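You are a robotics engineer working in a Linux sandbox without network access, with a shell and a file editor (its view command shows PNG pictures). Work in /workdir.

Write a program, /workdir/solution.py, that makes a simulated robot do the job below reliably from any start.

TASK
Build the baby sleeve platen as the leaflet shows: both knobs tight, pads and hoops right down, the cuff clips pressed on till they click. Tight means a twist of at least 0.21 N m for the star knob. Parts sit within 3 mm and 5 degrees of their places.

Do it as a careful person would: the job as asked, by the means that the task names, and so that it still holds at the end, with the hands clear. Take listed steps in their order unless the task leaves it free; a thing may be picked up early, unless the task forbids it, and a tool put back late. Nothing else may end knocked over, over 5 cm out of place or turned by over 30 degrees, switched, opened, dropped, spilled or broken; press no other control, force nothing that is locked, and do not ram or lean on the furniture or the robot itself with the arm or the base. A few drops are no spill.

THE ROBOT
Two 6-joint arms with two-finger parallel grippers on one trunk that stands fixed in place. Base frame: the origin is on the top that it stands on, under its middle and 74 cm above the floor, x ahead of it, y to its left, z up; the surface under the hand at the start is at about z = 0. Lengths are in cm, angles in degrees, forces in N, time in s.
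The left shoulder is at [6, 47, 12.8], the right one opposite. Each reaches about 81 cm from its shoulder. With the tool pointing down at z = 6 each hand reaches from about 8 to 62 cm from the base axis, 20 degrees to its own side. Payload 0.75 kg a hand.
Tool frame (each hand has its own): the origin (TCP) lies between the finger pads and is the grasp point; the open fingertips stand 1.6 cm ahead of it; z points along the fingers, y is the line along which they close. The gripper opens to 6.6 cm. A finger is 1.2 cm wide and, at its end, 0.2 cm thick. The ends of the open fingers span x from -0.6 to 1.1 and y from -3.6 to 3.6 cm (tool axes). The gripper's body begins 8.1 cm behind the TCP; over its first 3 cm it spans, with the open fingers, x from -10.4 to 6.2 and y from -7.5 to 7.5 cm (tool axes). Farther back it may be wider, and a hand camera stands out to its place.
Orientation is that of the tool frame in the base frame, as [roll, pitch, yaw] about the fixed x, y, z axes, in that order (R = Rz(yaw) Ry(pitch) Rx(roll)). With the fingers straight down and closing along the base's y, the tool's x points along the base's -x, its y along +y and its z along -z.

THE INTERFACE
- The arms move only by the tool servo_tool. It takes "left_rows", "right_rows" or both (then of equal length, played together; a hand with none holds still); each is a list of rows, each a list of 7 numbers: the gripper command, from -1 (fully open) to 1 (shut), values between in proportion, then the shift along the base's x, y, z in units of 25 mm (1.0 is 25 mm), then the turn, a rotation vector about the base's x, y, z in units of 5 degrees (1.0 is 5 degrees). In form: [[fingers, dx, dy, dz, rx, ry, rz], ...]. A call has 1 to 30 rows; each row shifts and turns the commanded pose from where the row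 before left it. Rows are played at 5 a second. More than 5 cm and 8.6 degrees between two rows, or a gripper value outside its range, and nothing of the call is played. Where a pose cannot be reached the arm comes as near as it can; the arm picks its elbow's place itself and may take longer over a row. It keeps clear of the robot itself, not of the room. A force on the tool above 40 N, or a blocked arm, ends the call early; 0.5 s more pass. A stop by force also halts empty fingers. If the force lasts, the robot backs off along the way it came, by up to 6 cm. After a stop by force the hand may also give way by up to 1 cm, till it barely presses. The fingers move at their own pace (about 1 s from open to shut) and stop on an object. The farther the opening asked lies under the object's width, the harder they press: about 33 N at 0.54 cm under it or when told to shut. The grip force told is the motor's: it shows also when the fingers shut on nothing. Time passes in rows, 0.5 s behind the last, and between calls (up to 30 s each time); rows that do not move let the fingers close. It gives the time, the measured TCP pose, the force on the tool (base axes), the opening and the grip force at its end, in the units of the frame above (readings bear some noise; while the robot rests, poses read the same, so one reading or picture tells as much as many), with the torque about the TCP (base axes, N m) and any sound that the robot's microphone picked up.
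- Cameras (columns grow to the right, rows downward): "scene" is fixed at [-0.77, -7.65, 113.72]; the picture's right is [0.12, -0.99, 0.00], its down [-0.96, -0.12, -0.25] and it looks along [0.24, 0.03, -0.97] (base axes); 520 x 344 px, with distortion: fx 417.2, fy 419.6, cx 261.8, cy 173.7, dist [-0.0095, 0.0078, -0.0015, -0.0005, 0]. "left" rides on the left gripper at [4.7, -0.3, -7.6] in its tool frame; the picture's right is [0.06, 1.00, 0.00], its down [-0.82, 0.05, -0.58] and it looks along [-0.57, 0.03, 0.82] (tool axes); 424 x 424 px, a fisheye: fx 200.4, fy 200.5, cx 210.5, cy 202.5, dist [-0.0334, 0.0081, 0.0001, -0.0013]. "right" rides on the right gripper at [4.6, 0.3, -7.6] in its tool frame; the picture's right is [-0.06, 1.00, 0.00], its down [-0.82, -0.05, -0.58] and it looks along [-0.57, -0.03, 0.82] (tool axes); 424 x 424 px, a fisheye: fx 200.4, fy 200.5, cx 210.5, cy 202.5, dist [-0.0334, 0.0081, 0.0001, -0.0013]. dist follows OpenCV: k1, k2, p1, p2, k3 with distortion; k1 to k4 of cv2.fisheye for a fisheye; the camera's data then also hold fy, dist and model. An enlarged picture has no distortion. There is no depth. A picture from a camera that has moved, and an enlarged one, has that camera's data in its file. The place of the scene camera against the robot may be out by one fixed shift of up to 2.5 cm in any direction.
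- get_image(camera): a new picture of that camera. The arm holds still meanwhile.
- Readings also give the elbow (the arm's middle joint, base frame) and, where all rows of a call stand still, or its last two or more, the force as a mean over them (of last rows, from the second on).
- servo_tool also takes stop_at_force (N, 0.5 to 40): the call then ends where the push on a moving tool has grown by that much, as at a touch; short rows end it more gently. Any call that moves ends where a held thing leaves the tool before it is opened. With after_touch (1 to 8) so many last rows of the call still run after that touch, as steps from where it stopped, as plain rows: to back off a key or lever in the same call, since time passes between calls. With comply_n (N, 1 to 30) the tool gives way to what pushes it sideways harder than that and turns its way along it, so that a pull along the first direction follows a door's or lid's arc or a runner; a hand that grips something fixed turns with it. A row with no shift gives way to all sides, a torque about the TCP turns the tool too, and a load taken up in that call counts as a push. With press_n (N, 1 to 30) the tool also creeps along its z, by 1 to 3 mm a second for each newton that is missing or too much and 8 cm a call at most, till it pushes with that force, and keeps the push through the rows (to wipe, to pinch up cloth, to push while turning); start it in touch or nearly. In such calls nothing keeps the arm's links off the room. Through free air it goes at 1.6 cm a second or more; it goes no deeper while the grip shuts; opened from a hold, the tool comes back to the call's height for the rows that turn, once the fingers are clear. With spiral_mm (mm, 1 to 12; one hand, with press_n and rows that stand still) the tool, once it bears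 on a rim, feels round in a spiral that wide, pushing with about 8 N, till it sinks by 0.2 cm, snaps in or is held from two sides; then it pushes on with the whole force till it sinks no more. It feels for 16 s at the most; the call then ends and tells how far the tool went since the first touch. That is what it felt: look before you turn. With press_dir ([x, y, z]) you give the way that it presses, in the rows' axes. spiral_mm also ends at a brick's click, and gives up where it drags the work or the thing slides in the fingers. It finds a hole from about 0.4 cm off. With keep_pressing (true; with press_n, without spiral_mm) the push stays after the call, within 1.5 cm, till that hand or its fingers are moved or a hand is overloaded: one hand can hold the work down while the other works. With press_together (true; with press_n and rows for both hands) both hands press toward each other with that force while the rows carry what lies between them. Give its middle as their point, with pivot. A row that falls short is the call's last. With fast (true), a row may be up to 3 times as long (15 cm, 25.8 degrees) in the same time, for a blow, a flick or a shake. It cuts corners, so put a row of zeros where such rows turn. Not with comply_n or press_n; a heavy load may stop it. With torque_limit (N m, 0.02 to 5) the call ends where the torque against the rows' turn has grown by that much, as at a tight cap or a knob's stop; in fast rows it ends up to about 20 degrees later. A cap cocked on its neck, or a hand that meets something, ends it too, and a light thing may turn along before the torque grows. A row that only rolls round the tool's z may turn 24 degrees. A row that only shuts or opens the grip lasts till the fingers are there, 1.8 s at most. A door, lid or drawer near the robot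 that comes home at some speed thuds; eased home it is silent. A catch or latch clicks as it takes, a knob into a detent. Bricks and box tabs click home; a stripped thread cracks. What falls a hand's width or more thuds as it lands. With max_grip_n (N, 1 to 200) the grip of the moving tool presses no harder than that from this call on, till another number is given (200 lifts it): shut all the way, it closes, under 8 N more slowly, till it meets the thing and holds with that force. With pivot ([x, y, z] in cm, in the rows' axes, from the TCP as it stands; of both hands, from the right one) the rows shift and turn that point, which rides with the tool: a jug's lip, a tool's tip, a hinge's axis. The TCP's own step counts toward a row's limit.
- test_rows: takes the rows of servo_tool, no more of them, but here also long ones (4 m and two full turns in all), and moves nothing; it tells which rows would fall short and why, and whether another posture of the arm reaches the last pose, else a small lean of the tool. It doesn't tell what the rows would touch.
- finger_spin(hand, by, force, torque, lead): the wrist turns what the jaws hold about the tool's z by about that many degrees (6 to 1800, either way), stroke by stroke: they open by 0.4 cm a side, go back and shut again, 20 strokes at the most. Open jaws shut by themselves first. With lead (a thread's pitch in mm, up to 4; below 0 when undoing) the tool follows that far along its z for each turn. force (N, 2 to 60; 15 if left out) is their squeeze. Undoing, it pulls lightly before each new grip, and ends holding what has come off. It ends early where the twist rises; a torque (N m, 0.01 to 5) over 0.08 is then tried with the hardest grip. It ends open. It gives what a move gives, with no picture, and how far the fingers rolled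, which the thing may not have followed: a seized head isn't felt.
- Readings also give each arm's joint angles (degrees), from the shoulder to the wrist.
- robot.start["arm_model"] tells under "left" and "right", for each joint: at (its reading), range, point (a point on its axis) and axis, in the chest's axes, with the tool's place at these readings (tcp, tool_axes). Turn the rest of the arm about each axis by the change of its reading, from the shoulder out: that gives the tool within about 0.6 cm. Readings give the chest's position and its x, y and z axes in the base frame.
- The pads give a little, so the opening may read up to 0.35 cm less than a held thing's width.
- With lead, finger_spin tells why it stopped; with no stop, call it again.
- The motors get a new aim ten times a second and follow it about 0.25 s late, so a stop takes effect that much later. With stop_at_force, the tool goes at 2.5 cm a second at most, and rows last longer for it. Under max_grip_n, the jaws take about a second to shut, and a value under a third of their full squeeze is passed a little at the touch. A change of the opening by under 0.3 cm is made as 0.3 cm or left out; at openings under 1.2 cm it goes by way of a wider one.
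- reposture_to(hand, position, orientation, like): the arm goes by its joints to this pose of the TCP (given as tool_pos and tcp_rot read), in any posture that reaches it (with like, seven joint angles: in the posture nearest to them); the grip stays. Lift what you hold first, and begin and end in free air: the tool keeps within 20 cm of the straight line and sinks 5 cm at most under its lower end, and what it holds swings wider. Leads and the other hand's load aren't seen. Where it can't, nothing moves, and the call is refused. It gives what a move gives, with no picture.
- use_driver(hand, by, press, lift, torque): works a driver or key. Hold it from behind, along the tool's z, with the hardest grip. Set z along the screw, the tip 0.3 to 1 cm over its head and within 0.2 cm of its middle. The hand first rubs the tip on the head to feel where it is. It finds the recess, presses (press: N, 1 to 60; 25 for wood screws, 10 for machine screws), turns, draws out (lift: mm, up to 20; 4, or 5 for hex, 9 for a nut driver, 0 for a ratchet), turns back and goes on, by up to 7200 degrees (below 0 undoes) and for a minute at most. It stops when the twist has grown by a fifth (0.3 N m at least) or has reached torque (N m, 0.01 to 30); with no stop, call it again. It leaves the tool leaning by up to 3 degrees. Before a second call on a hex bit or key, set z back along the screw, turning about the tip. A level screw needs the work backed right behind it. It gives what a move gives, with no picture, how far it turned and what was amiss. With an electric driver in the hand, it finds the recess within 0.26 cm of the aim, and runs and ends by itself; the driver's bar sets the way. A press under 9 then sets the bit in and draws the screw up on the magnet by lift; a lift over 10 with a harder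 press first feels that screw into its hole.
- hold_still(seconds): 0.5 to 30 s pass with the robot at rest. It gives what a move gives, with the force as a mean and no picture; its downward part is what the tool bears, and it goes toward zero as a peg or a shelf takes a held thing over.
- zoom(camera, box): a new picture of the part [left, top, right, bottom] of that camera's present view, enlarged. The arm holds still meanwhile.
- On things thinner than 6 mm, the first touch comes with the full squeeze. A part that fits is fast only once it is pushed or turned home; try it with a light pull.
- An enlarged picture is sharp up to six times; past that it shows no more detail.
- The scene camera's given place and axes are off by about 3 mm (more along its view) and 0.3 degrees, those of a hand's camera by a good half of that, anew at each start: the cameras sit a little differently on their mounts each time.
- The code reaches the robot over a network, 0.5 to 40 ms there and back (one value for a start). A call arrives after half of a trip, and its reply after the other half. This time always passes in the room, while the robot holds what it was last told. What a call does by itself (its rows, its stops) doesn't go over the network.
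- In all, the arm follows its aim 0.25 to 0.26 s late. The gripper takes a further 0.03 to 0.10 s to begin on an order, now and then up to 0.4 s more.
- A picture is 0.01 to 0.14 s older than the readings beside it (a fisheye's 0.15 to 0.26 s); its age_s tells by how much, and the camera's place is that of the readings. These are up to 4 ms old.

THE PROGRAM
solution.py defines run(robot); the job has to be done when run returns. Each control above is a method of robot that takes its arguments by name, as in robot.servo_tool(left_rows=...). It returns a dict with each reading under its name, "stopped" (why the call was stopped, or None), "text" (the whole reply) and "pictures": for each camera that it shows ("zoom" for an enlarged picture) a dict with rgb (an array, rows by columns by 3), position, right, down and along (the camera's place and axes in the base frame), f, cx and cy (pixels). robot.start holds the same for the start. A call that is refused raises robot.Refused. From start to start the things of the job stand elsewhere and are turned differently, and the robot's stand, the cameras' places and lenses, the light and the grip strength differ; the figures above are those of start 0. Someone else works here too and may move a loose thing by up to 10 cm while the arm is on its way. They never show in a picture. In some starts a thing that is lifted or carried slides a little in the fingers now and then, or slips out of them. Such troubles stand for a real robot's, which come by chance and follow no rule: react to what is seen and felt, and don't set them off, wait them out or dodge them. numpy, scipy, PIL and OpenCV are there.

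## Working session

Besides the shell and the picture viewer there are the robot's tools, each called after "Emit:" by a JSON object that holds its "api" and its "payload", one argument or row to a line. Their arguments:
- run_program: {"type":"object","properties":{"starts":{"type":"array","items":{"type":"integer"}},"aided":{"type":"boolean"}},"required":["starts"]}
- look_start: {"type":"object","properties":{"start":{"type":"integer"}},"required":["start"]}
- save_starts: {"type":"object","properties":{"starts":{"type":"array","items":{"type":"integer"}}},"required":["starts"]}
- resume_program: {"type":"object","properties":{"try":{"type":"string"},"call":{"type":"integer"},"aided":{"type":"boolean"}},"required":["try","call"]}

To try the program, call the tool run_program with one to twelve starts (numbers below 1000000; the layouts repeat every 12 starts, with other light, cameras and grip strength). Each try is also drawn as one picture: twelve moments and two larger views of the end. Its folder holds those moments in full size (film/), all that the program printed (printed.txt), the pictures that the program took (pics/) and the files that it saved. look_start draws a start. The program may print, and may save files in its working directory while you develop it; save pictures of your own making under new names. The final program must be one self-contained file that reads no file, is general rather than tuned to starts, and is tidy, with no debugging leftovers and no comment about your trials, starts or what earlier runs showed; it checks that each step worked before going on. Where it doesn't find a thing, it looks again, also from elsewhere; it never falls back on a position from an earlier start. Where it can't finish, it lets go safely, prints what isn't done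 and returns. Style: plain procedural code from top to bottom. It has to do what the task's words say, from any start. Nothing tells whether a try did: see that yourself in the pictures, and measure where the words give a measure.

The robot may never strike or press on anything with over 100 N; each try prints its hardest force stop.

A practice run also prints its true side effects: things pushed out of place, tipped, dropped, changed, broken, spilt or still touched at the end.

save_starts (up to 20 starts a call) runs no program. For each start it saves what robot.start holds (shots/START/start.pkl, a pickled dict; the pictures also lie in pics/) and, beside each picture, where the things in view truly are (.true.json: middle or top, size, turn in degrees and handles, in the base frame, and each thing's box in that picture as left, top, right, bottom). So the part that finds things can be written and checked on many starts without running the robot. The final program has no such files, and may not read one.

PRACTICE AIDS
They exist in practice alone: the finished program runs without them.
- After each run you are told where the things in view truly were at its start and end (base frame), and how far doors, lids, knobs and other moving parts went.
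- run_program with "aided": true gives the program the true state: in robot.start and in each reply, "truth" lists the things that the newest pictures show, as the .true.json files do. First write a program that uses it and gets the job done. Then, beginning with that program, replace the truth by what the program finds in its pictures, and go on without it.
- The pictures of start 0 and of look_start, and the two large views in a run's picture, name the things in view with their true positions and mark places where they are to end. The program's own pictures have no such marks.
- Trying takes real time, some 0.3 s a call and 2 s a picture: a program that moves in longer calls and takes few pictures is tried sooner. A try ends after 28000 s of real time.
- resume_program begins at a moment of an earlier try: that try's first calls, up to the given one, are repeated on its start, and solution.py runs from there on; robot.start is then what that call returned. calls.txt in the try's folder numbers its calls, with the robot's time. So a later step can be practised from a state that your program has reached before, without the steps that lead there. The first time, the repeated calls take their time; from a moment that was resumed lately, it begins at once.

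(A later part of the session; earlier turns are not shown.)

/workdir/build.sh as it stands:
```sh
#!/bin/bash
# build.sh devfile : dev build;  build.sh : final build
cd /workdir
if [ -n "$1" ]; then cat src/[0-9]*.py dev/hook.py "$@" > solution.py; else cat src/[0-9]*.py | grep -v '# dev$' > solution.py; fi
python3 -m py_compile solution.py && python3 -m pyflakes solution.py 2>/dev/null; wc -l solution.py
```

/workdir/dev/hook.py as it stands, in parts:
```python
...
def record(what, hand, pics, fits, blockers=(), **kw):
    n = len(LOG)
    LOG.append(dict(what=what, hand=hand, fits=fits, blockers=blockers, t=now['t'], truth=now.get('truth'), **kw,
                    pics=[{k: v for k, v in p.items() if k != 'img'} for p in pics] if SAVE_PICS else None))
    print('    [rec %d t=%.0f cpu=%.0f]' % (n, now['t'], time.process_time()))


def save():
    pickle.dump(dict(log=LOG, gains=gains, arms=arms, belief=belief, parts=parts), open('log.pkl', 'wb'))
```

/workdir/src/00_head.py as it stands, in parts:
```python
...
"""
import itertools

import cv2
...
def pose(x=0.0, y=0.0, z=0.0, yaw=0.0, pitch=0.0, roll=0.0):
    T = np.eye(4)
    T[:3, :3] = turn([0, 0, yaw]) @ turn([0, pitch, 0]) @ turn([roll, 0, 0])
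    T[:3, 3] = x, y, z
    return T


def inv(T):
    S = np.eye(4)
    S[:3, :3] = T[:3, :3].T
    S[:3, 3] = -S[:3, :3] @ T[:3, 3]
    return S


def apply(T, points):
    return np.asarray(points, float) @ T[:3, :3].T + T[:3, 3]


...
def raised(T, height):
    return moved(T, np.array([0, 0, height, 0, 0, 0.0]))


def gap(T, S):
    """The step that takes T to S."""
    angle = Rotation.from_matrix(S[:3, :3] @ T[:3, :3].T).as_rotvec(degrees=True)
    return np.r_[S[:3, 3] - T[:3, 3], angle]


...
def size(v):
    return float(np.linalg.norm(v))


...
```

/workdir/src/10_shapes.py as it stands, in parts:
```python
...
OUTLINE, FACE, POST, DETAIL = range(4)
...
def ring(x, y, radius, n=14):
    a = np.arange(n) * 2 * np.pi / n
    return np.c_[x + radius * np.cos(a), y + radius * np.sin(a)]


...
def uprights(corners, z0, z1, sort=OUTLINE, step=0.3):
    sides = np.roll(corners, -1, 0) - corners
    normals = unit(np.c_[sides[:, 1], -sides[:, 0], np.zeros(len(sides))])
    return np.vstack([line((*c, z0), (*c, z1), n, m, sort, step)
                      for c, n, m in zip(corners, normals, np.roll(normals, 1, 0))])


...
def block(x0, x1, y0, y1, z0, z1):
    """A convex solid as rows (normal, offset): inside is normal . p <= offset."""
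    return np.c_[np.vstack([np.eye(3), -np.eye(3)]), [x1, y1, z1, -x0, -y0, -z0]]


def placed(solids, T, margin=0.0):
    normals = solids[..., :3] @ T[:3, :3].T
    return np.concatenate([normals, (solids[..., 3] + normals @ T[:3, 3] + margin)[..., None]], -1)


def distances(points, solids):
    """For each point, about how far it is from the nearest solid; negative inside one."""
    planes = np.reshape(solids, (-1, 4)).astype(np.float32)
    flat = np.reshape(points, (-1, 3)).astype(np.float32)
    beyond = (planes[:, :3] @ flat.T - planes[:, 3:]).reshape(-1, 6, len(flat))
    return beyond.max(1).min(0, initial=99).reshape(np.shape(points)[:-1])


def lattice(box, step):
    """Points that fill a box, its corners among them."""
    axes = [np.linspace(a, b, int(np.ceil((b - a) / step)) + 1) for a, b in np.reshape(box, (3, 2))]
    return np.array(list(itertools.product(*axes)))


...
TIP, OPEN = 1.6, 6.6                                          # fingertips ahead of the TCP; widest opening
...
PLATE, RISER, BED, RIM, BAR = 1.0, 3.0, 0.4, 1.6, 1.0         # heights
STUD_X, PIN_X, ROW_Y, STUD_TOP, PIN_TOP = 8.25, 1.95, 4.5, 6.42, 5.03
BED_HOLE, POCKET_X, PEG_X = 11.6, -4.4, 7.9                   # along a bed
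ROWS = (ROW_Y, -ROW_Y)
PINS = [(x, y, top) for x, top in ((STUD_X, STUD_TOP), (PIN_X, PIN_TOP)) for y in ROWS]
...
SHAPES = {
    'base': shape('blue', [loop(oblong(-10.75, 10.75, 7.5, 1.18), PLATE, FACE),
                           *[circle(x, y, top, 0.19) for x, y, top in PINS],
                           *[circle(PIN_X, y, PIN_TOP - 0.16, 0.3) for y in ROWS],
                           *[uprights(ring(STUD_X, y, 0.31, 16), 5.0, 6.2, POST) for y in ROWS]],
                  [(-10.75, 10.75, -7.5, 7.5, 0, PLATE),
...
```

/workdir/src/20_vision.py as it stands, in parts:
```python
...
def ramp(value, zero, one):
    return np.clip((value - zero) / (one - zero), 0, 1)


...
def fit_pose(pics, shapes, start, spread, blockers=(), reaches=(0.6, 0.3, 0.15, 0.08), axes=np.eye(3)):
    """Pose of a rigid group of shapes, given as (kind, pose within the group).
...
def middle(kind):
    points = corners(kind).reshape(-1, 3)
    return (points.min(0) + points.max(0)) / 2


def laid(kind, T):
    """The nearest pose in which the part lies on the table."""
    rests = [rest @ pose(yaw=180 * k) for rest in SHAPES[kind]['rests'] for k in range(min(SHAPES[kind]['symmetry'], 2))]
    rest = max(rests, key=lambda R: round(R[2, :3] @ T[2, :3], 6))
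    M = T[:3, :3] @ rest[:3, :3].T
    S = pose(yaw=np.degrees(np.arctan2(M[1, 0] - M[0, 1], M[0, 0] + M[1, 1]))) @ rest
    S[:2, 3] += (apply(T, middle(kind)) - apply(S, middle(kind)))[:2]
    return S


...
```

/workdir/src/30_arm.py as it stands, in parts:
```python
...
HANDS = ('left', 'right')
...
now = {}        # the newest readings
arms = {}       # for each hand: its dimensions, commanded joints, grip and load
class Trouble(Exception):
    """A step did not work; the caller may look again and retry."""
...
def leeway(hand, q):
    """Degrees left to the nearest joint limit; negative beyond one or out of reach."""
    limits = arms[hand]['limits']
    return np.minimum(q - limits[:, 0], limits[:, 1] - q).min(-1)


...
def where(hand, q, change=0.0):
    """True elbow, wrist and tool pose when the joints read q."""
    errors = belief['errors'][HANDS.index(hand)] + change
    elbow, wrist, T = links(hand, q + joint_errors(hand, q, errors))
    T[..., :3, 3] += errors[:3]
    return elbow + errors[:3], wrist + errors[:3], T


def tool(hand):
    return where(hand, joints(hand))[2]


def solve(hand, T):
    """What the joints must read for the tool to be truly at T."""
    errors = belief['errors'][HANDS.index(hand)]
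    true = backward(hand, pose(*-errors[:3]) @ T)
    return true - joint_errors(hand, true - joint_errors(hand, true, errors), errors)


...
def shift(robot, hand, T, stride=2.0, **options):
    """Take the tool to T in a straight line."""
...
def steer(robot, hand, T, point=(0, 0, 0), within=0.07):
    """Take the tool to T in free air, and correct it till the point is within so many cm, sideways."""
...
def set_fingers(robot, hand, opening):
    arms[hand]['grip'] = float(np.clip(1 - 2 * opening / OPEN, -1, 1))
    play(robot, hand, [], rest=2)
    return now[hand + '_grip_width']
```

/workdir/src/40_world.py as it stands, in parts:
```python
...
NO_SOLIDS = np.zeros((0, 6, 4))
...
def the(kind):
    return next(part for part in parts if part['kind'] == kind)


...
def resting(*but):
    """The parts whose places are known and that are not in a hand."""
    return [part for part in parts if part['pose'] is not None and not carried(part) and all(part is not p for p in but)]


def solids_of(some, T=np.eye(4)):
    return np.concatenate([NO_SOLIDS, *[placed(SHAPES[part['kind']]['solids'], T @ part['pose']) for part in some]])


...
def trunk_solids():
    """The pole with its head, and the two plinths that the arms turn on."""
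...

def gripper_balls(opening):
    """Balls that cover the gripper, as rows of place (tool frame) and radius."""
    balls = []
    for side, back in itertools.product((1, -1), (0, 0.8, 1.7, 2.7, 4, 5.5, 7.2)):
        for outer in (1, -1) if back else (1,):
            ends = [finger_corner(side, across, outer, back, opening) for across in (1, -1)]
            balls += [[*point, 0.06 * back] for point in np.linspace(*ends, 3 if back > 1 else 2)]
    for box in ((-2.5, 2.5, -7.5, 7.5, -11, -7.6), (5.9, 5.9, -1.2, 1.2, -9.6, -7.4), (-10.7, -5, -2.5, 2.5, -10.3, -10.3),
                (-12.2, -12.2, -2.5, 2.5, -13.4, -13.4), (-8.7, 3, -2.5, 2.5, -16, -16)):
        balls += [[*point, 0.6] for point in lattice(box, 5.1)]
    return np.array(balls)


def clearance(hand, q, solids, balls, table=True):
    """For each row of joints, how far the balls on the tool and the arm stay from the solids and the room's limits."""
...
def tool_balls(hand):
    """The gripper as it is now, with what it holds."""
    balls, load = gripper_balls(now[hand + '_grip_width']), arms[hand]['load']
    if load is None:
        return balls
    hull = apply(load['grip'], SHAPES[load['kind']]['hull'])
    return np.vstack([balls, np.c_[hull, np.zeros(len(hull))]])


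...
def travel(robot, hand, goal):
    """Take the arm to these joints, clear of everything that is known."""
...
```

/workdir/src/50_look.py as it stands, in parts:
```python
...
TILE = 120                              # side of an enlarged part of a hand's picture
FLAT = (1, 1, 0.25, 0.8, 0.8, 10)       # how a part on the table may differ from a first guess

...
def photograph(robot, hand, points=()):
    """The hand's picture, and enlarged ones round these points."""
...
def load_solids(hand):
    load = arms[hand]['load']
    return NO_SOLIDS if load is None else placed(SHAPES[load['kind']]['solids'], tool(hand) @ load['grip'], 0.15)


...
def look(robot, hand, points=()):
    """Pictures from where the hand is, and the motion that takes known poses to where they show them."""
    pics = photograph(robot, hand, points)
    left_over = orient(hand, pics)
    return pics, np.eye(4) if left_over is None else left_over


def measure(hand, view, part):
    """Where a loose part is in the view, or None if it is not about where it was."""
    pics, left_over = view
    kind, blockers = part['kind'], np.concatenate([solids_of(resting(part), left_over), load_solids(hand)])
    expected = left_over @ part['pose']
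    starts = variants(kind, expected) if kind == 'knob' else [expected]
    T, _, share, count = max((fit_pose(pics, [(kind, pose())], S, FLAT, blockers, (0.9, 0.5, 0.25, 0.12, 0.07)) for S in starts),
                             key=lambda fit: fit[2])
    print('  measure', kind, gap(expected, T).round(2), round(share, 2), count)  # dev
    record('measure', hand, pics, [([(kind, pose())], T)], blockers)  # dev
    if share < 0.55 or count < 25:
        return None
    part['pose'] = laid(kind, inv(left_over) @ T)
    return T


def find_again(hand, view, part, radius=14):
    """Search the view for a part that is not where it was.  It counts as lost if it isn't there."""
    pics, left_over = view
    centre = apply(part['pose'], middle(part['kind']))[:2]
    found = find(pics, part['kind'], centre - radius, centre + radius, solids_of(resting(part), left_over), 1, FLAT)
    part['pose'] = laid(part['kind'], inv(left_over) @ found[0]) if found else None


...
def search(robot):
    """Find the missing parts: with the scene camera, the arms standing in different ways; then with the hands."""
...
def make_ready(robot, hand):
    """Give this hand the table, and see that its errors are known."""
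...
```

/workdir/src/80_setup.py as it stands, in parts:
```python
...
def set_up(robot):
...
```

```bash
cd /workdir; cat dev/g_base.py; cat dev/g_parts.py | head -70
```

```text
from gl import *
P=load('011_start0');I=np.eye(4)
def base(q):
    e=[prism(oblong(-10.75,10.75,q['hw'],q['r']),0,q['t'])]
    if 'sx' in q:
        for s in(1,-1):
            e+=[uprights(ring(q['sx'],s*q['y'],q['pr'],16),4.9,6.1,POST),circle(q['px'],s*q['y'],q['cz'],q['cr'])]
            e+=[circle(q['sx'],s*q['y'],q['sz'],q['tr']),circle(q['px'],s*q['y'],q['pz'],q['tr'])]
    return np.vstack(e)
par=dict(hw=7.5,r=1.2,t=.8)
SHAPES['base']=dict(colour='blue',edges=base(par),solids=np.array([block(-10.4,10.4,-7.2,7.2,0,.7)]))
T0=pose(20.5,-1.9,0,94);G=[]
for n in range(7):
    ps=group(P,'pin%d'%n)
    T,C,sh,c=fit_pose(ps[:4],[('base',I)],T0,[2,2,1,3,3,3],reaches=(1.6,1,.6,.3,.15,.08))
    print(n,gap(T0,T),round(sh,2),c);G.append([T,ps[1:],T0])
par=bundle('base',base,par,['hw','r'],G,(.2,.1,.06))
par.update(t=.8,sx=8.25,px=1.9,y=4.45,pr=.28,sz=6.4,pz=4.95,tr=.19,cz=4.83,cr=.3)
SHAPES['base']['edges']=base(par)
def crops(name):
  rows=[]
  for q in ([8.25,4.5,6],[8.25,-4.5,6],[1.9,-4.5,4.5]):
    ims=[]
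    for T,ps,_ in G:
        c=[(p['f']/((apply(T,q)-p['position'])@p['along']),i) for i,p in enumerate(ps) if in_view(p,project(p,apply(T,q)),30)]
        if not c: ims.append(np.zeros((220,220,3),np.uint8));continue
        f,i=max(c);p=ps[i];u=project(p,apply(T,q))*2;k=45/f
        ims.append(cv2.warpAffine(draw(p,[('base',I)],T,2,reach=.05),np.array([[k,0,110-u[0]*k],[0,k,110-u[1]*k]]),(220,220),flags=cv2.INTER_AREA))
    rows+=ims
  sheet(rows,7,name)
par=bundle('base',base,par,['sx','px','y','sz','pz','cz'],G,(.15,.1,.08))
par=bundle('base',base,par,['sx','px','y','pr','sz','pz','tr','cz','cr'],G,(.1,.06,.05))
crops('m.png')
from gl import *
p6=load('006_start0');I=np.eye(4)
def go(kind,colour,solids,make,par,free,T0,names,coarse=(1.5,1,.6,.3,.15),fine=(.2,.12,.08,.05),spread=(1,1,1,3,3,3),G=None):
    SHAPES[kind]=dict(colour=colour,edges=make(par),solids=np.array(solids))
    if G is None:
      G=[]
      for n in names:
        T,C,sh,c=fit_pose(group(p6,n),[(kind,I)],T0,spread,reaches=coarse)
        G.append([T,group(p6,n,False),T0])
    par.update(bundle(kind,make,par,free,G,fine,spread))
    print('  ',*[gap(T0,g[0]) for g in G])
    return G
def W(T): return moved(pose(0,0,0),np.array([.1,-.7,.2,0,0,0]))@moved(T,np.array([0,0,0,-1.3,-1.2,.4]))
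ims=[]
def bed(q):
    t=q['t']
    head=oblong(-13.1,q['sh'],3.2,q['r1'],q['r0'])
    out=np.vstack([[[13.1,-q['nw']],[13.1,q['nw']],[q['sh']+1e-3,q['nw']]],head,[[q['sh']+1e-3,-q['nw']]]])
    e=[loop(out,t,FACE),circle(q['h1'],0,t,q['r']),circle(q['h2'],0,t,q['r'])]
    if 'px' in q:
        e+=[circle(q['px'],s*q['py'],q['pz'],q['pr']) for s in(1,-1)]
        e+=[loop(oblong(q['a0'],q['a1'],q['ay'],q['ar']),q['az'],DETAIL),loop(oblong(q['b0'],q['b1'],q['by'],q['br'])[::-1],q['az'],DETAIL)]
    return np.vstack(e)
par=dict(t=.4,sh=4.3,r1=.52,r0=1.53,nw=2.6,h1=11.6,h2=5.25,r=.367)
G=go('bed','metal',[block(-11.5,3,-1.5,1.5,0,.7)],bed,par,['sh','h1','h2','r'],W(pose(18.5,25.5,0,-81)),['bedA','bedB','bedC','bedD'])

par.update(px=7.9,py=1.8,pz=1.6,pr=.14,a0=-11.9,a1=3.1,ay=2.0,ar=1.0,az=1.58,b0=-11.56,b1=2.76,by=1.665,br=.7)
go('bed','metal',[block(-11.5,3,-1.5,1.5,0,.7)],bed,par,'px py pz pr a0 a1 ay ar az b0 b1 by br'.split(),G[0][2],None,fine=(.08,.05,.04),G=G)
ims+=[draw(G[i][1][j],[('bed',I)],G[i][0],1,reach=.05) for i,j in((0,1),(2,2),(3,1))]
def hoop(q):
    return np.vstack([loop(oblong(-q['ox'],q['ox'],q['hw'],q['r']),1.3,FACE),loop(oblong(-q['ix'],q['ix'],q['iy'],q['ir'])[::-1],q['iz'],FACE)])
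G=go('hoop','metal',[block(-1,1,-1,1,-1,-.9)],hoop,dict(ox=8.4,hw=2.9,r=1.9,ix=7.6,iy=2.1,ir=1.06,iz=1.15),['r','ix','iy','ir'],W(pose(44.4,30.7,0,171)),['hoopA'])
def clip(q):
    return np.vstack([prism(oblong(-.8,.8,2.6),0,q['b']),prism(oblong(-q['tx'],q['tx'],q['ty']),q['b'],q['top'])[:],circle(0,q['hy'],0,q['r'],face=DOWN),circle(0,-q['hy'],0,q['r'],face=DOWN)])
sol=[block(-.8,.8,-2.6,2.6,0,1.75),block(-.36,.36,-1.15,1.15,1,2.7)]
def lying(x,y,yaw): return pose(x,y,.8,yaw,90)@pose(0,0,-1.4)
par=dict(b=1.8,tx=.4,ty=1.2,top=2.8,hy=1.8,r=.29)
G=go('clip','yellow',sol,clip,par,['b','tx','ty','top','hy','r'],W(lying(34.6,42.1,188)),['clipA','clipB','clipC','clipD'],spread=(1,1,1,2,2,2))
ims+=[draw(g[1][0],[('clip',I)],g[0],1,reach=.05) for g in G[1:]]
def star(q,less=0):
    a=np.arange(40)*np.pi/20;r=q['r']+q['a']*np.cos(5*a)-less
    return np.c_[r*np.cos(a),r*np.sin(a)]
def knob(q):
    return np.vstack([prism(star(q),q['z0'],q['z1']),loop(star(q,q['c']),2.3,OUTLINE),uprights(ring(0,0,q['h'],16),.05,.8,POST),circle(0,0,0,q['h'],POST,DOWN)])
par=dict(r=1.4,a=.1,z0=.9,z1=2.15,c=.15,h=.7)
SHAPES['knob']=dict(colour='red',edges=knob(par),solids=np.array([block(-.9,.9,-.9,.9,.95,2.2)]))
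best=max((fit_pose(group(p6,'knobA'),[('knob',I)],W(pose(46.5,46.5,0,y)),(1,1,.5,1,1,20),reaches=(1,.6,.3,.15,.08))[2],y) for y in range(0,72,12));print(best)
G=go('knob','red',SHAPES['knob']['solids'],knob,par,['r','a','z0','z1','c','h'],W(pose(46.5,46.5,0,best[1])),['knobA','knobB'],spread=(1,1,.4,1,1,20))
ims+=[draw(g[1][0],[('knob',I)],g[0],1,reach=.05) for g in G]
sheet(ims,4)
```

```bash
cd /workdir; python3 - <<'E'
s=open('src/10_shapes.py').read()
s=s.replace("""                           *[uprights(ring(STUD_X, y, 0.31, 16), 5.0, 6.2, POST) for y in ROWS]],""","""                           *[uprights(ring(x, y, 0.31, 16), 2.0, top - 0.2, POST) for x, y, top in PINS]],""")
open('src/10_shapes.py','w').write(s)
s=open('src/00_head.py').read()
s=s.replace("import itertools\n","import functools\nimport itertools\n")
open('src/00_head.py','w').write(s)
s=open('src/40_world.py').read()
s=s.replace("def gripper_balls(opening):","@functools.lru_cache(maxsize=200)\ndef gripper_balls(opening):")
s=s.replace("gripper_balls(now[hand + '_grip_width'])","gripper_balls(round(now[hand + '_grip_width'], 1))")
open('src/40_world.py','w').write(s)
s=open('src/50_look.py').read()
s=s.replace("""    if share < 0.55 or count < 25:
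        return None
    part['pose']""","""    if share < 0.55 or count < 25:
        return None
    T = min(alike(kind, T), key=lambda S: size(gap(S, expected)[3:]))
    part['pose']""")
s=s.replace("""def find_again(""","""def measure_load(hand, pics, blockers):
    \"\"\"Note how the part lies between the fingers.  Tells whether it could be made out.\"\"\"
    load, T = arms[hand]['load'], tool(hand)
    best = (None, None, 0.0, 0)
    for x, z, pitch in SLIPS:
        start = T @ pose(x, 0, z, pitch=pitch)
        fit = fit_pose(pics, [(load['kind'], load['grip'])], start, (0.4, 0.1, 0.4, 1.5, 5, 1.5), blockers,
                       (0.6, 0.3, 0.15, 0.08, 0.05), T[:3, :3])
        best = max(best, fit, key=lambda fit: fit[2])
        if best[2] > 0.75:
            break
    seen, doubt, share, count = best
    print('  load', load['kind'], seen is not None and gap(np.eye(4), inv(T) @ seen).round(2), round(share, 2), count, doubt is not None and np.sqrt(np.diag(doubt)).round(2))  # dev
    record('load', hand, pics, [([(load['kind'], load['grip'])], T if seen is None else seen)], blockers, tool=T)  # dev
    if share > 0.45 and count > 25:
        load['grip'] = inv(T) @ seen @ load['grip']
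    return share > 0.45 and count > 25


def find_again(""")
s=s.replace("""FLAT = (1,""","""SLIPS = ((0, 0, 0), (0, 0, 8), (0, 0, -8), (1, 0, 0), (-1, 0, 0), (0, 0.6, 0), (0, 0, 18), (0, 0, -18))     # x, z, pitch
FLAT = (1,""")
open('src/50_look.py','w').write(s)
s=open('src/20_vision.py').read()
s=s.replace('''def laid(kind, T):''','''def alike(kind, T):
    """The poses in which a part looks just as it does at T."""
    count = SHAPES[kind]['symmetry']
    return [T @ pose(yaw=360 * k / count) for k in range(count)]


def laid(kind, T):''')
open('src/20_vision.py','w').write(s)
E
cat > src/60_plan.py <<'E'


# ---------------------------------------------------------------- holds and seats

def hold(width, point, yaw, pitch, cost=0.0, gape=2.0, lead=0.36, builds=True):
    """A way to take a part that is so wide: the tool's pose on it, with the fingertips' middle at the point.

    builds tells whether the part can be built in from this hold."""
    return dict(pose=pose(*point, yaw, pitch, 180) @ pose(-lead, 0, -TIP), width=width,
                gape=min(width + gape, OPEN), cost=cost, builds=builds)


def across(width, places, tip):
    """Holds across a long part, at these places along it, with the fingertips so high."""
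    return [hold(width, (x, 0, tip + 0.5 * np.sin(np.radians(abs(pitch)))), yaw, pitch, 0.5 * k + (pitch / 17) ** 2)
            for k, x in enumerate(places) for yaw in (0, 180) for pitch in (0, 15, -15, 30, -30)]


def clip_holds():
    """By the ends of the tab when it stands; by the ends of the body at any slant."""
    holds = [hold(2.46, (0, 0, 1.8), yaw, pitch, abs(pitch) / 8) for yaw in (0, 180) for pitch in (0, 15, -15)]
    for yaw, pitch in itertools.product((0, 180), (45, -45, 52, -52, 90, -90, 70, -70, 110, -110, 0, 20, -20)):
        tip = apply(pose(0, 0, 0.8, yaw, pitch), (0, 0, -0.3))
        holds.append(hold(5.2, tip, yaw, pitch, 1.0, builds=False))
    return holds


HOLDS = dict(riser=across(2.8, (2.0, -1.0), 1.0), bed=across(4.0, (-1.0, -4.0), 0.6), bar=across(2.4, (0.0,), 0.25),
             pad=across(3.0, (0.0,), 0.3), hoop=across(5.8, (0.0,), 0.3), clip=clip_holds(),
             knob=[hold(2.8, (0, 0, 1.0), yaw, pitch, abs(pitch) / 15, lead=0, builds=pitch == 0)
                   for yaw in range(0, 360, 36) for pitch in (0, 25, -25)])


def seat_rule(seats, on, entry, keys, drop=0.0):
    """Where a kind goes (poses on the base) and what guides it there.  It meets its guides entry cm
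    above its seat, at the keys (x, y on the part), and is let go drop cm above it."""
    return dict(seats=seats, on=on, entry=entry, keys=np.c_[keys, np.zeros(len(keys))], drop=drop)


BED_X, DECK = STUD_X - BED_HOLE, PLATE + RISER
RULES = dict(
    riser=seat_rule([pose(STUD_X - 8, y, PLATE) for y in ROWS], 'base', STUD_TOP - PLATE, [(8, 0), (1.7, 0)]),
    bed=seat_rule([pose(BED_X, y, DECK) for y in ROWS], 'base', STUD_TOP - DECK, [(BED_HOLE, 0), (5.3, 0)]),
    bar=seat_rule([pose(STUD_X, 0, DECK + BED, 90)], 'base', STUD_TOP - DECK - BED, [(ROW_Y, 0), (-ROW_Y, 0)]),
    knob=seat_rule([pose(STUD_X, y, DECK + BED + BAR) for y in ROWS], 'base', STUD_TOP - DECK - BED - BAR, [(0, 0)], 0.8),
    pad=seat_rule([pose(BED_X + POCKET_X, y, DECK + 1.0) for y in ROWS], 'bed', RIM - 1.0, [(6, 0), (-6, 0)], 0.3),
    hoop=seat_rule([pose(BED_X + POCKET_X, y, DECK + BED) for y in ROWS], 'bed', RIM - BED + 0.3, [(7, 0), (-7, 0)]),
    clip=seat_rule([pose(BED_X + PEG_X, y, DECK + BED) for y in ROWS], 'bed', RIM - BED, [(0, 1.8), (0, -1.8)]))
BUILT = np.array([block(-16.5, 10.75, -7.7, 7.7, 0, 8)])        # the room that the finished platen takes
OVER = 8.0                                                      # height of the hand over its work when it travels


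def loose(kind):
    return [part for part in resting() if part['kind'] == kind and part['seat'] is None]


def built(kind):
    return [part for part in parts if part['kind'] == kind and part['seat'] is not None]


def free_seats(kind):
    return [seat for seat in RULES[kind]['seats'] if all(size(gap(seat, part['seat'])[:3]) > 2 for part in built(kind))]


def support_of(kind, seat):
    if RULES[kind]['on'] == 'base':
        return the('base')
    return min(built('bed'), key=lambda bed: abs(bed['seat'][1, 3] - seat[1, 3]))


# ---------------------------------------------------------------- planning

def pose_costs(hand, poses, opening, solids, touched=NO_SOLIDS):
    """How awkward each tool pose is, with the way down to it; infinite where it can't be taken.

    Only the fingertips may come near the table and the touched solids."""
    q, over = solve(hand, poses), solve(hand, pose(z=OVER) @ poses)
    free = np.minimum(leeway(hand, q), leeway(hand, over))
    good = (free > 1.5) & (poses[:, 2, 2] < -0.55)
    costs = np.full(len(poses), np.inf)
    if good.any():
        balls = gripper_balls(opening)
        room = np.min([clearance(hand, q[good], solids, balls, table=False), clearance(hand, over[good], solids, balls) - 1,
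                       clearance(hand, q[good], touched, balls[balls[:, 3] > 0.2])], 0)
        stretch = np.linalg.norm(poses[good, :3, 3] - arms[hand]['shoulder'], axis=1)
        costs[good] = np.where(room > 0.2, 3 * ramp(room, 1.5, 0) + 2 * ramp(free[good], 8, 0) + stretch / 25, np.inf)
    return costs


def hold_costs(kind, poses, solids, touched=NO_SOLIDS, building=False):
    """Costs of holding a part at each of the poses: an array by pose, hand and hold."""
    poses = np.reshape(poses, (-1, 4, 4))
    costs = np.full((len(poses), 2, len(HOLDS[kind])), np.inf)
    for (i, hand), (k, way) in itertools.product(enumerate(HANDS), enumerate(HOLDS[kind])):
        if len(poses) and (way['builds'] or not building):
            costs[:, i, k] = pose_costs(hand, poses @ way['pose'], way['gape'], solids, touched) + way['cost'] * (1 if building else 0.3)
    return costs


def fixed_solids(*but):
    return np.concatenate([solids_of(resting(*but)), trunk_solids()])


def seat_costs(kind, seat, part=None):
    """Costs of building a part in at a seat: an array by the seat's equal poses, hand and hold."""
    support = support_of(kind, seat)
    goals = alike(kind, raised(the('base')['pose'] @ seat, RULES[kind]['drop']))
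    return hold_costs(kind, goals, fixed_solids(part, support), solids_of([support]), building=True)


def free_places(part, site):
    """A spread of poses at which a part can be put down, away from other parts and the platen's site."""
    kind, solids = part['kind'], np.concatenate([fixed_solids(part), placed(BUILT, site, 1.0)])
    spots = lattice((16, 48, -44, 44, 0, 0), 4)
    turns = np.array([pose(yaw=yaw) @ rest @ pose(*-middle(kind) * (1, 1, 0))
                      for rest in SHAPES[kind]['rests'] for yaw in range(0, 360 // SHAPES[kind]['symmetry'] * len(SHAPES[kind]['rests']), 30)])
    poses = np.array([pose(*spot) for spot in spots])[:, None] @ turns
    hulls = np.einsum('sthi,pi->stph', poses[..., :3, :3], SHAPES[kind]['hull']) + poses[..., None, :3, 3]
    room = np.array([distances(hull, solids).min(-1) for hull in hulls]).clip(max=6) - np.abs(spots[:, :1] - 32) / 20
    chosen = []
    for x, y in itertools.product((24, 40), (-36, -18, 0, 18, 36)):
        near = np.nonzero((np.abs(spots[:, :2] - (x, y)) <= 9).all(1))[0]
        chosen += [poses[near[s], t] for t, s in enumerate(room[near].argmax(0)) if room[near[s], t] > 1.2]
    return np.reshape(chosen, (-1, 4, 4))


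def plan_carry(part, seat, staged):
    """The next carry that takes a part toward its seat, as (cost, hand, hold, pose to reach, whether that is the seat)."""
    kind, solids = part['kind'], fixed_solids(part)
    taking, building = hold_costs(kind, part['pose'], solids)[0], seat_costs(kind, seat, part)
    total = taking + building
    k, i, j = np.unravel_index(total.argmin(), total.shape)
    best = (total.min(), HANDS[i], HOLDS[kind][j], alike(kind, seat)[k], True)
    if not staged or best[0] < np.inf or taking.min() == np.inf:
        return best
    places = free_places(part, the('base')['pose'])
    there, onward = hold_costs(kind, places, solids), building.min(0)
    if not len(places):
        return best
    for _ in range(3):
        from_place = (there + onward).min((1, 2)) + 8
        by_place = there + from_place[:, None, None]
        onward = np.minimum(onward, by_place.min(0))
    total = taking + by_place
    k, i, j = np.unravel_index(total.argmin(), total.shape)
    return total.min(), HANDS[i], HOLDS[kind][j], places[k], False


def plan_step(kind):
    """Which loose part of a kind to move next, its seat, and the carry."""
    choices = list(itertools.product(loose(kind), free_seats(kind)))
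    for staged in (False, True):
        plans = [plan_carry(part, seat, staged) for part, seat in choices]
        costs = np.minimum([plan[0] for plan in plans], 50)
        best = np.argmin(costs + 0.9 * costs[::-1] * (len(costs) == 4))
        print('  plan', kind, staged, costs.round(1), best)  # dev
        if plans[best][0] < np.inf:
            return choices[best][0], plans[best]
    return choices[0][0], None
E
cat > src/70_act.py <<'E'


# ---------------------------------------------------------------- taking and putting down

def key_points(part, T):
    return apply(T, np.vstack([middle(part['kind']), RULES[part['kind']]['keys']]))


def holding(hand):
    load = arms[hand]['load']
    return load is not None and abs(now[hand + '_grip_width'] - load['width']) < 0.6


def check_hold(hand):
    if not holding(hand):
        raise Trouble('the %s slipped out of the fingers' % arms[hand]['load']['kind'])


def rise(robot, hand, height):
    stopped = shift(robot, hand, raised(tool(hand), height))
    if stopped:
        raise Trouble(stopped)


def pick(robot, hand, part, way):
    """Take a loose part by this hold, and lift it."""
    kind = part['kind']
    set_fingers(robot, hand, way['gape'])
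    travel(robot, hand, solve(hand, raised(part['pose'] @ way['pose'], OVER)))
    top = apply(part['pose'], SHAPES[kind]['hull'])[:, 2].max()
    clear = top + 1.2 - apply(part['pose'] @ way['pose'], (0.36, 0, TIP))[2]
    for height in (clear, 0):
        view = look(robot, hand, [apply(part['pose'], middle(kind))])
        seen = measure(hand, view, part)
        if seen is None:
            find_again(hand, view, part)
            raise Trouble('the %s is not where it was' % kind)
        steer(robot, hand, raised(seen @ way['pose'], height), (0.36, 0, TIP), 0.15 if height else 0.08)
    print('  at grasp', gap(seen @ way['pose'], tool(hand)).round(2))  # dev
    part.update(grip=inv(tool(hand)) @ seen, width=way['width'])
    part['grip'][1, 3] -= apply(part['grip'], middle(kind))[1]
    width = set_fingers(robot, hand, 0)
    print('  width', width, now[hand + '_finger_force'])  # dev
    if abs(width - way['width']) > 0.5:
        raise Trouble('the fingers missed the %s' % kind)
    arms[hand]['load'] = part
    rise(robot, hand, OVER)
    check_hold(hand)
    measure_load(hand, photograph(robot, hand, key_points(part, tool(hand) @ part['grip'])), NO_SOLIDS)
    print('  grip vs hold', gap(inv(way['pose']), part['grip']).round(2))  # dev


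def let_go(robot, hand):
    part = arms[hand]['load']
    set_fingers(robot, hand, part['width'] + 1.0)
    arms[hand]['load'] = None
    rise(robot, hand, OVER)


def put_down(robot, hand, place):
    """Set what the hand holds down on the table."""
    part = arms[hand]['load']
    travel(robot, hand, solve(hand, raised(place @ inv(part['grip']), OVER)))
    pics, left_over = look(robot, hand)
    check_hold(hand)
    measure_load(hand, pics, NO_SOLIDS)
    goal = left_over @ place @ inv(part['grip'])
    steer(robot, hand, raised(goal, 1.0), within=0.3)
    shift(robot, hand, raised(goal, -0.3), 0.6, free=False)
    part['pose'] = laid(part['kind'], place)
    let_go(robot, hand)


# ---------------------------------------------------------------- building in

def move_assembly(T):
    the('base')['pose'] = T
    for part in parts:
        if part['seat'] is not None:
            part['pose'] = T @ part['seat']


def sight(robot, hand, seat):
    """Look at the held part and its seat.  Gives the seat's pose as seen, and the part's pose on the seat."""
    part, base = arms[hand]['load'], the('base')
    kind = part['kind']
    support, held = support_of(kind, seat), tool(hand) @ part['grip']
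    guides = apply(raised(base['pose'] @ seat, RULES[kind]['entry']), RULES[kind]['keys'])
    pics, left_over = look(robot, hand, [*guides, *key_points(part, held)])
    check_hold(hand)
    if not measure_load(hand, pics, NO_SOLIDS):
        raise Trouble("can't make out the %s in the fingers" % kind)
    on_support = inv(support['pose']) @ base['pose'] @ seat
    expected = left_over @ base['pose'] @ seat
    blockers = np.concatenate([solids_of(resting(support), left_over), load_solids(hand)])
    seen, doubt, share, count = fit_pose(pics, [(support['kind'], inv(on_support))], expected, (0.3, 0.3, 0.1, 0.3, 0.3, 1.5),
                                         blockers, (0.6, 0.3, 0.15, 0.08, 0.05))
    record('support', hand, pics, [([(support['kind'], inv(on_support))], seen), ([(kind, part['grip'])], tool(hand))], blockers)  # dev
    state = inv(seen) @ tool(hand) @ part['grip']
    print('  support', gap(expected, seen).round(2), round(share, 2), count, np.sqrt(np.diag(doubt)).round(2))  # dev
    print('  state', (apply(state, RULES[kind]['keys']) - RULES[kind]['keys']).round(2).tolist(), gap(np.eye(4), state)[3:].round(1), now[hand + '_wrist_force'])  # dev
    if share < 0.4 or count < 25:
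        raise Trouble("can't make out the %s" % support['kind'])
    if support is base:
        move_assembly(laid('base', inv(left_over) @ seen @ inv(seat)))
    return seen, state


def misfit(kind, state):
    """How far a part's keys lie beside their guides, and how high they are above the seat."""
    keys = RULES[kind]['keys']
    off = apply(state, keys) - keys
    return np.linalg.norm(off[:, :2], axis=1).max(), off[:, 2]


def line_up(robot, hand, seat):
    """Bring the held part just above its guides.  Gives the seat's pose as seen."""
    part = arms[hand]['load']
    kind = part['kind']
    rule = RULES[kind]
    hover = rule['entry'] + 0.35
    for height in (hover + 1.0, hover, hover, hover, hover, hover):
        seen, state = sight(robot, hand, seat)
        beside, heights = misfit(kind, state)
        if beside < 0.1 and np.abs(heights - hover).max() < 0.3:
            break
        steer(robot, hand, raised(seen, height) @ inv(part['grip']), apply(part['grip'], rule['keys'].mean(0)), 0.05)
    return seen


def lower(robot, hand, seen, start, end):
    """Lower the held part from one height over its seat to another."""
    part = arms[hand]['load']
    for height in np.linspace(start, end, int(np.ceil((start - end) / 0.9)) + 1)[1:]:
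        goal = raised(seen, height) @ inv(part['grip'])
        stopped = shift(robot, hand, goal, 0.5, free=False, rest=0)
        print('    lower', round(height, 2), gap(goal, tool(hand)).round(2), now[hand + '_wrist_force'], stopped)  # dev


def build_in(robot, hand, seat):
    part = arms[hand]['load']
    kind = part['kind']
    rule = RULES[kind]
    travel(robot, hand, solve(hand, raised(the('base')['pose'] @ seat, rule['entry'] + 4) @ inv(part['grip'])))
    seen = line_up(robot, hand, seat)
    lower(robot, hand, seen, rule['entry'] + 0.35, rule['drop'] - 0.2)
    sight(robot, hand, seat)
    part.update(seat=seat, pose=the('base')['pose'] @ seat)
    let_go(robot, hand)
E
cat > dev/e11.py <<'E'
def tr(robot):
    r = robot.get_image(camera='scene')
    for t in r.get('truth') or []: print('     TRUE', t['name'], t['centre'], t['yaw'], t['tilt'])

def run(robot):
    set_up(robot)
    try:
        search(robot)
        for kind in ('riser', 'riser', 'bed', 'bed', 'bar'):
            for attempt in range(4):
                try:
                    part, plan = plan_step(kind)
                    cost, hand, way, target, final = plan
                    print('PLAN', kind, hand, final, gap(np.eye(4), way['pose']).round(1), target[:3, 3])
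                    make_ready(robot, hand)
                    pick(robot, hand, part, way)
                    if final:
                        build_in(robot, hand, target)
                        break
                    put_down(robot, hand, target)
                except Trouble as trouble:
                    print('TROUBLE', trouble)
                    if arms[hand]['load']: return
                    rise(robot, hand, 5)
    finally:
        save()
E
./build.sh dev/e11.py
```

```text
1578 solution.py
```

Emit:
{"api": "run_program", "payload": {
  "starts": [5]
}}

```text
start 5: the program ran to its end; ended at 233 s after 289 calls; force stops 0; side effects: bp bed1 is still touched; picture: runs/019_start5/film.png
truly, at the start (base frame, cm): platen base middle [25.5, 1.7, 3.2], turned -90.0 degrees; bed riser middle [30.7, 29.5, 1.5], turned -100.0 degrees; sleeve bed middle [12.8, 26.9, 0.8], turned 57.0 degrees; bed pad middle [36.5, 8.6, 0.5], turned -89.0 degrees; small hoop middle [49.6, 29.8, 0.7], turned 84.0 degrees; bed riser middle [29.6, -20.3, 1.5], turned -96.0 degrees; sleeve bed middle [20.0, -24.3, 0.8], turned -92.0 degrees; bed pad middle [45.2, -7.7, 0.5], turned 55.0 degrees; small hoop middle [45.2, -26.1, 0.7], turned 179.0 degrees; bridge bar middle [45.6, 8.9, 0.5], turned -29.0 degrees; cuff clip middle [23.2, 50.2, 0.8], turned -135.0 degrees; star knob middle [33.2, 43.9, 1.2], turned -3.0 degrees; cuff clip middle [30.7, -34.4, 0.8], turned 153.0 degrees; star knob middle [39.1, -39.4, 1.2], turned 10.0 degrees; leaflet middle [65.8, -4.2, 13.3], turned -92.0 degrees
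truly, at the end (base frame, cm): platen base middle [25.5, 1.7, 3.2], turned -90.0 degrees; bed riser middle [20.9, 1.5, 2.5], turned -90.0 degrees; sleeve bed middle [21.0, 4.8, 5.7], turned -89.0 degrees; bed pad middle [36.5, 8.6, 0.5], turned -89.0 degrees; small hoop middle [49.6, 29.8, 0.7], turned 84.0 degrees; bed riser middle [30.0, 1.5, 2.5], turned -90.0 degrees; sleeve bed middle [30.3, 5.2, 9.1], turned -90.0 degrees; bed pad middle [45.2, -7.7, 0.5], turned 55.0 degrees; small hoop middle [45.2, -26.1, 0.7], turned 179.0 degrees; bridge bar middle [45.6, 8.9, 0.5], turned -29.0 degrees; cuff clip middle [23.2, 50.2, 0.8], turned -135.0 degrees; star knob middle [33.2, 43.9, 1.2], turned -3.0 degrees; cuff clip middle [30.7, -34.4, 0.8], turned 153.0 degrees; star knob middle [39.1, -39.4, 1.2], turned 10.0 degrees; leaflet middle [65.8, -4.2, 13.3], turned -92.0 degrees
 -0.04  0.23 -7.45  0.1 ] 0.93 672 [0.   0.01 0.01 0.04 0.11 0.02]
    [rec 77 t=202 cpu=21]
    [rec 78 t=202 cpu=21]
  support [-0.01  0.05  0.03 -0.05 -0.07 -0.27] 1.0 56 [0.1  0.06 0.06 0.25 0.27 0.4 ]
  state [[0.32, 0.04, 2.47], [0.38, -0.01, 1.57]] [ 0.3 -8.2  0.4] [-1.0, 3.8, 15.2]
  plan bed False [4.5] 0
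PLAN bed right True [  -0.2   -0.     2.2   -0.  -165.    -0. ] [-3.35  4.5   4.  ]
  travel left [  0. -20. 100.   0. 100.   0.] ways 1 room 7.1 2.5
  travel right [ 53. -19. 136.   9.  51. 138.] ways 1 room 4.4 2.5
  orient right [ 0.04  0.02  0.04  0.26 -0.03  0.3 ] 0.84 510 sd [0.01 0.02 0.02 0.15 0.19 0.04]
    [rec 79 t=214 cpu=21]
  measure bed [ 0.03  0.06  0.04 -0.09  0.15  0.2 ] 0.94 569
    [rec 80 t=214 cpu=22]
  orient right [-0.4   0.51 -0.28 -0.86  0.06 -1.02] 0.23 93 sd [0.01 0.04 0.04 0.27 0.73 0.12]
    [rec 81 t=216 cpu=22]
  measure bed [ 0.27 -0.2   0.33 -0.16  0.07 -0.77] 0.26 137
    [rec 82 t=216 cpu=22]
  find bed [ 19.8 -29.    0.9] -93 0.93 457 0.98
  find bed [ 19.4 -36.8   1. ] -92 0.35 165 0.99
  find bed [ 20.  -22.6   0.9] 87 0.58 277 0.94
TROUBLE the bed is not where it was
  plan bed False [4.4] 0
PLAN bed right True [  -0.2   -0.     2.2   -0.  -165.    -0. ] [-3.35  4.5   4.  ]
  travel right [ 40. -26. 142.  12.  55. 125.] ways 1 room 3.3 2.5
  orient right [ 0.06 -0.03 -0.18 -0.32  0.48  0.  ] 0.89 501 sd [0.01 0.01 0.02 0.13 0.14 0.04]
    [rec 83 t=221 cpu=22]
  measure bed [ 0.01  0.08 -0.05 -0.48  0.55  0.13] 0.93 569
    [rec 84 t=221 cpu=22]
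  orient right [ 0.03  0.18  0.15  0.71 -0.62  0.37] 0.9 359 sd [0.   0.02 0.01 0.11 0.25 0.03]
    [rec 85 t=224 cpu=22]
  measure bed [ 0.01 -0.03  0.02  0.08 -0.28  0.02] 0.95 501
    [rec 86 t=224 cpu=22]
  at grasp [ 0.01  0.06  0.01  0.17 -0.08  0.3 ]
  width 3.97 32.8
  load bed [ 0.13 -0.01 -0.1  -0.26  0.26 -0.34] 0.95 648 [0.   0.01 0.01 0.04 0.13 0.02]
    [rec 87 t=230 cpu=22]
  grip vs hold [ 0.07 -0.   -0.11 -0.27  0.09 -0.04]
  travel right [ 64.  39.  53.   5.  76. 152.] ways 1 room 3.6 2.5
  orient right [ 0.06 -0.24 -0.17  2.17  1.04  0.66] 0.63 264 sd [0.02 0.03 0.02 0.2  0.13 0.11]
    [rec 88 t=233 cpu=22]
  load bed [-0.05 -0.    0.49  0.06 -4.1   0.12] 0.94 628 [0.   0.01 0.01 0.04 0.12 0.02]
    [rec 89 t=233 cpu=22]
    [rec 90 t=233 cpu=23]
  support [ 0.    0.02 -0.    0.    0.03  0.72] 0.83 24 [0.3  0.14 0.1  0.29 0.3  0.92]
  state [[0.69, 0.48, 4.97], [0.7, 0.51, 4.6]] [-1.4 -3.4 -0.3] [-1.9, -5.3, -4.6]
TROUBLE can't make out the base
```

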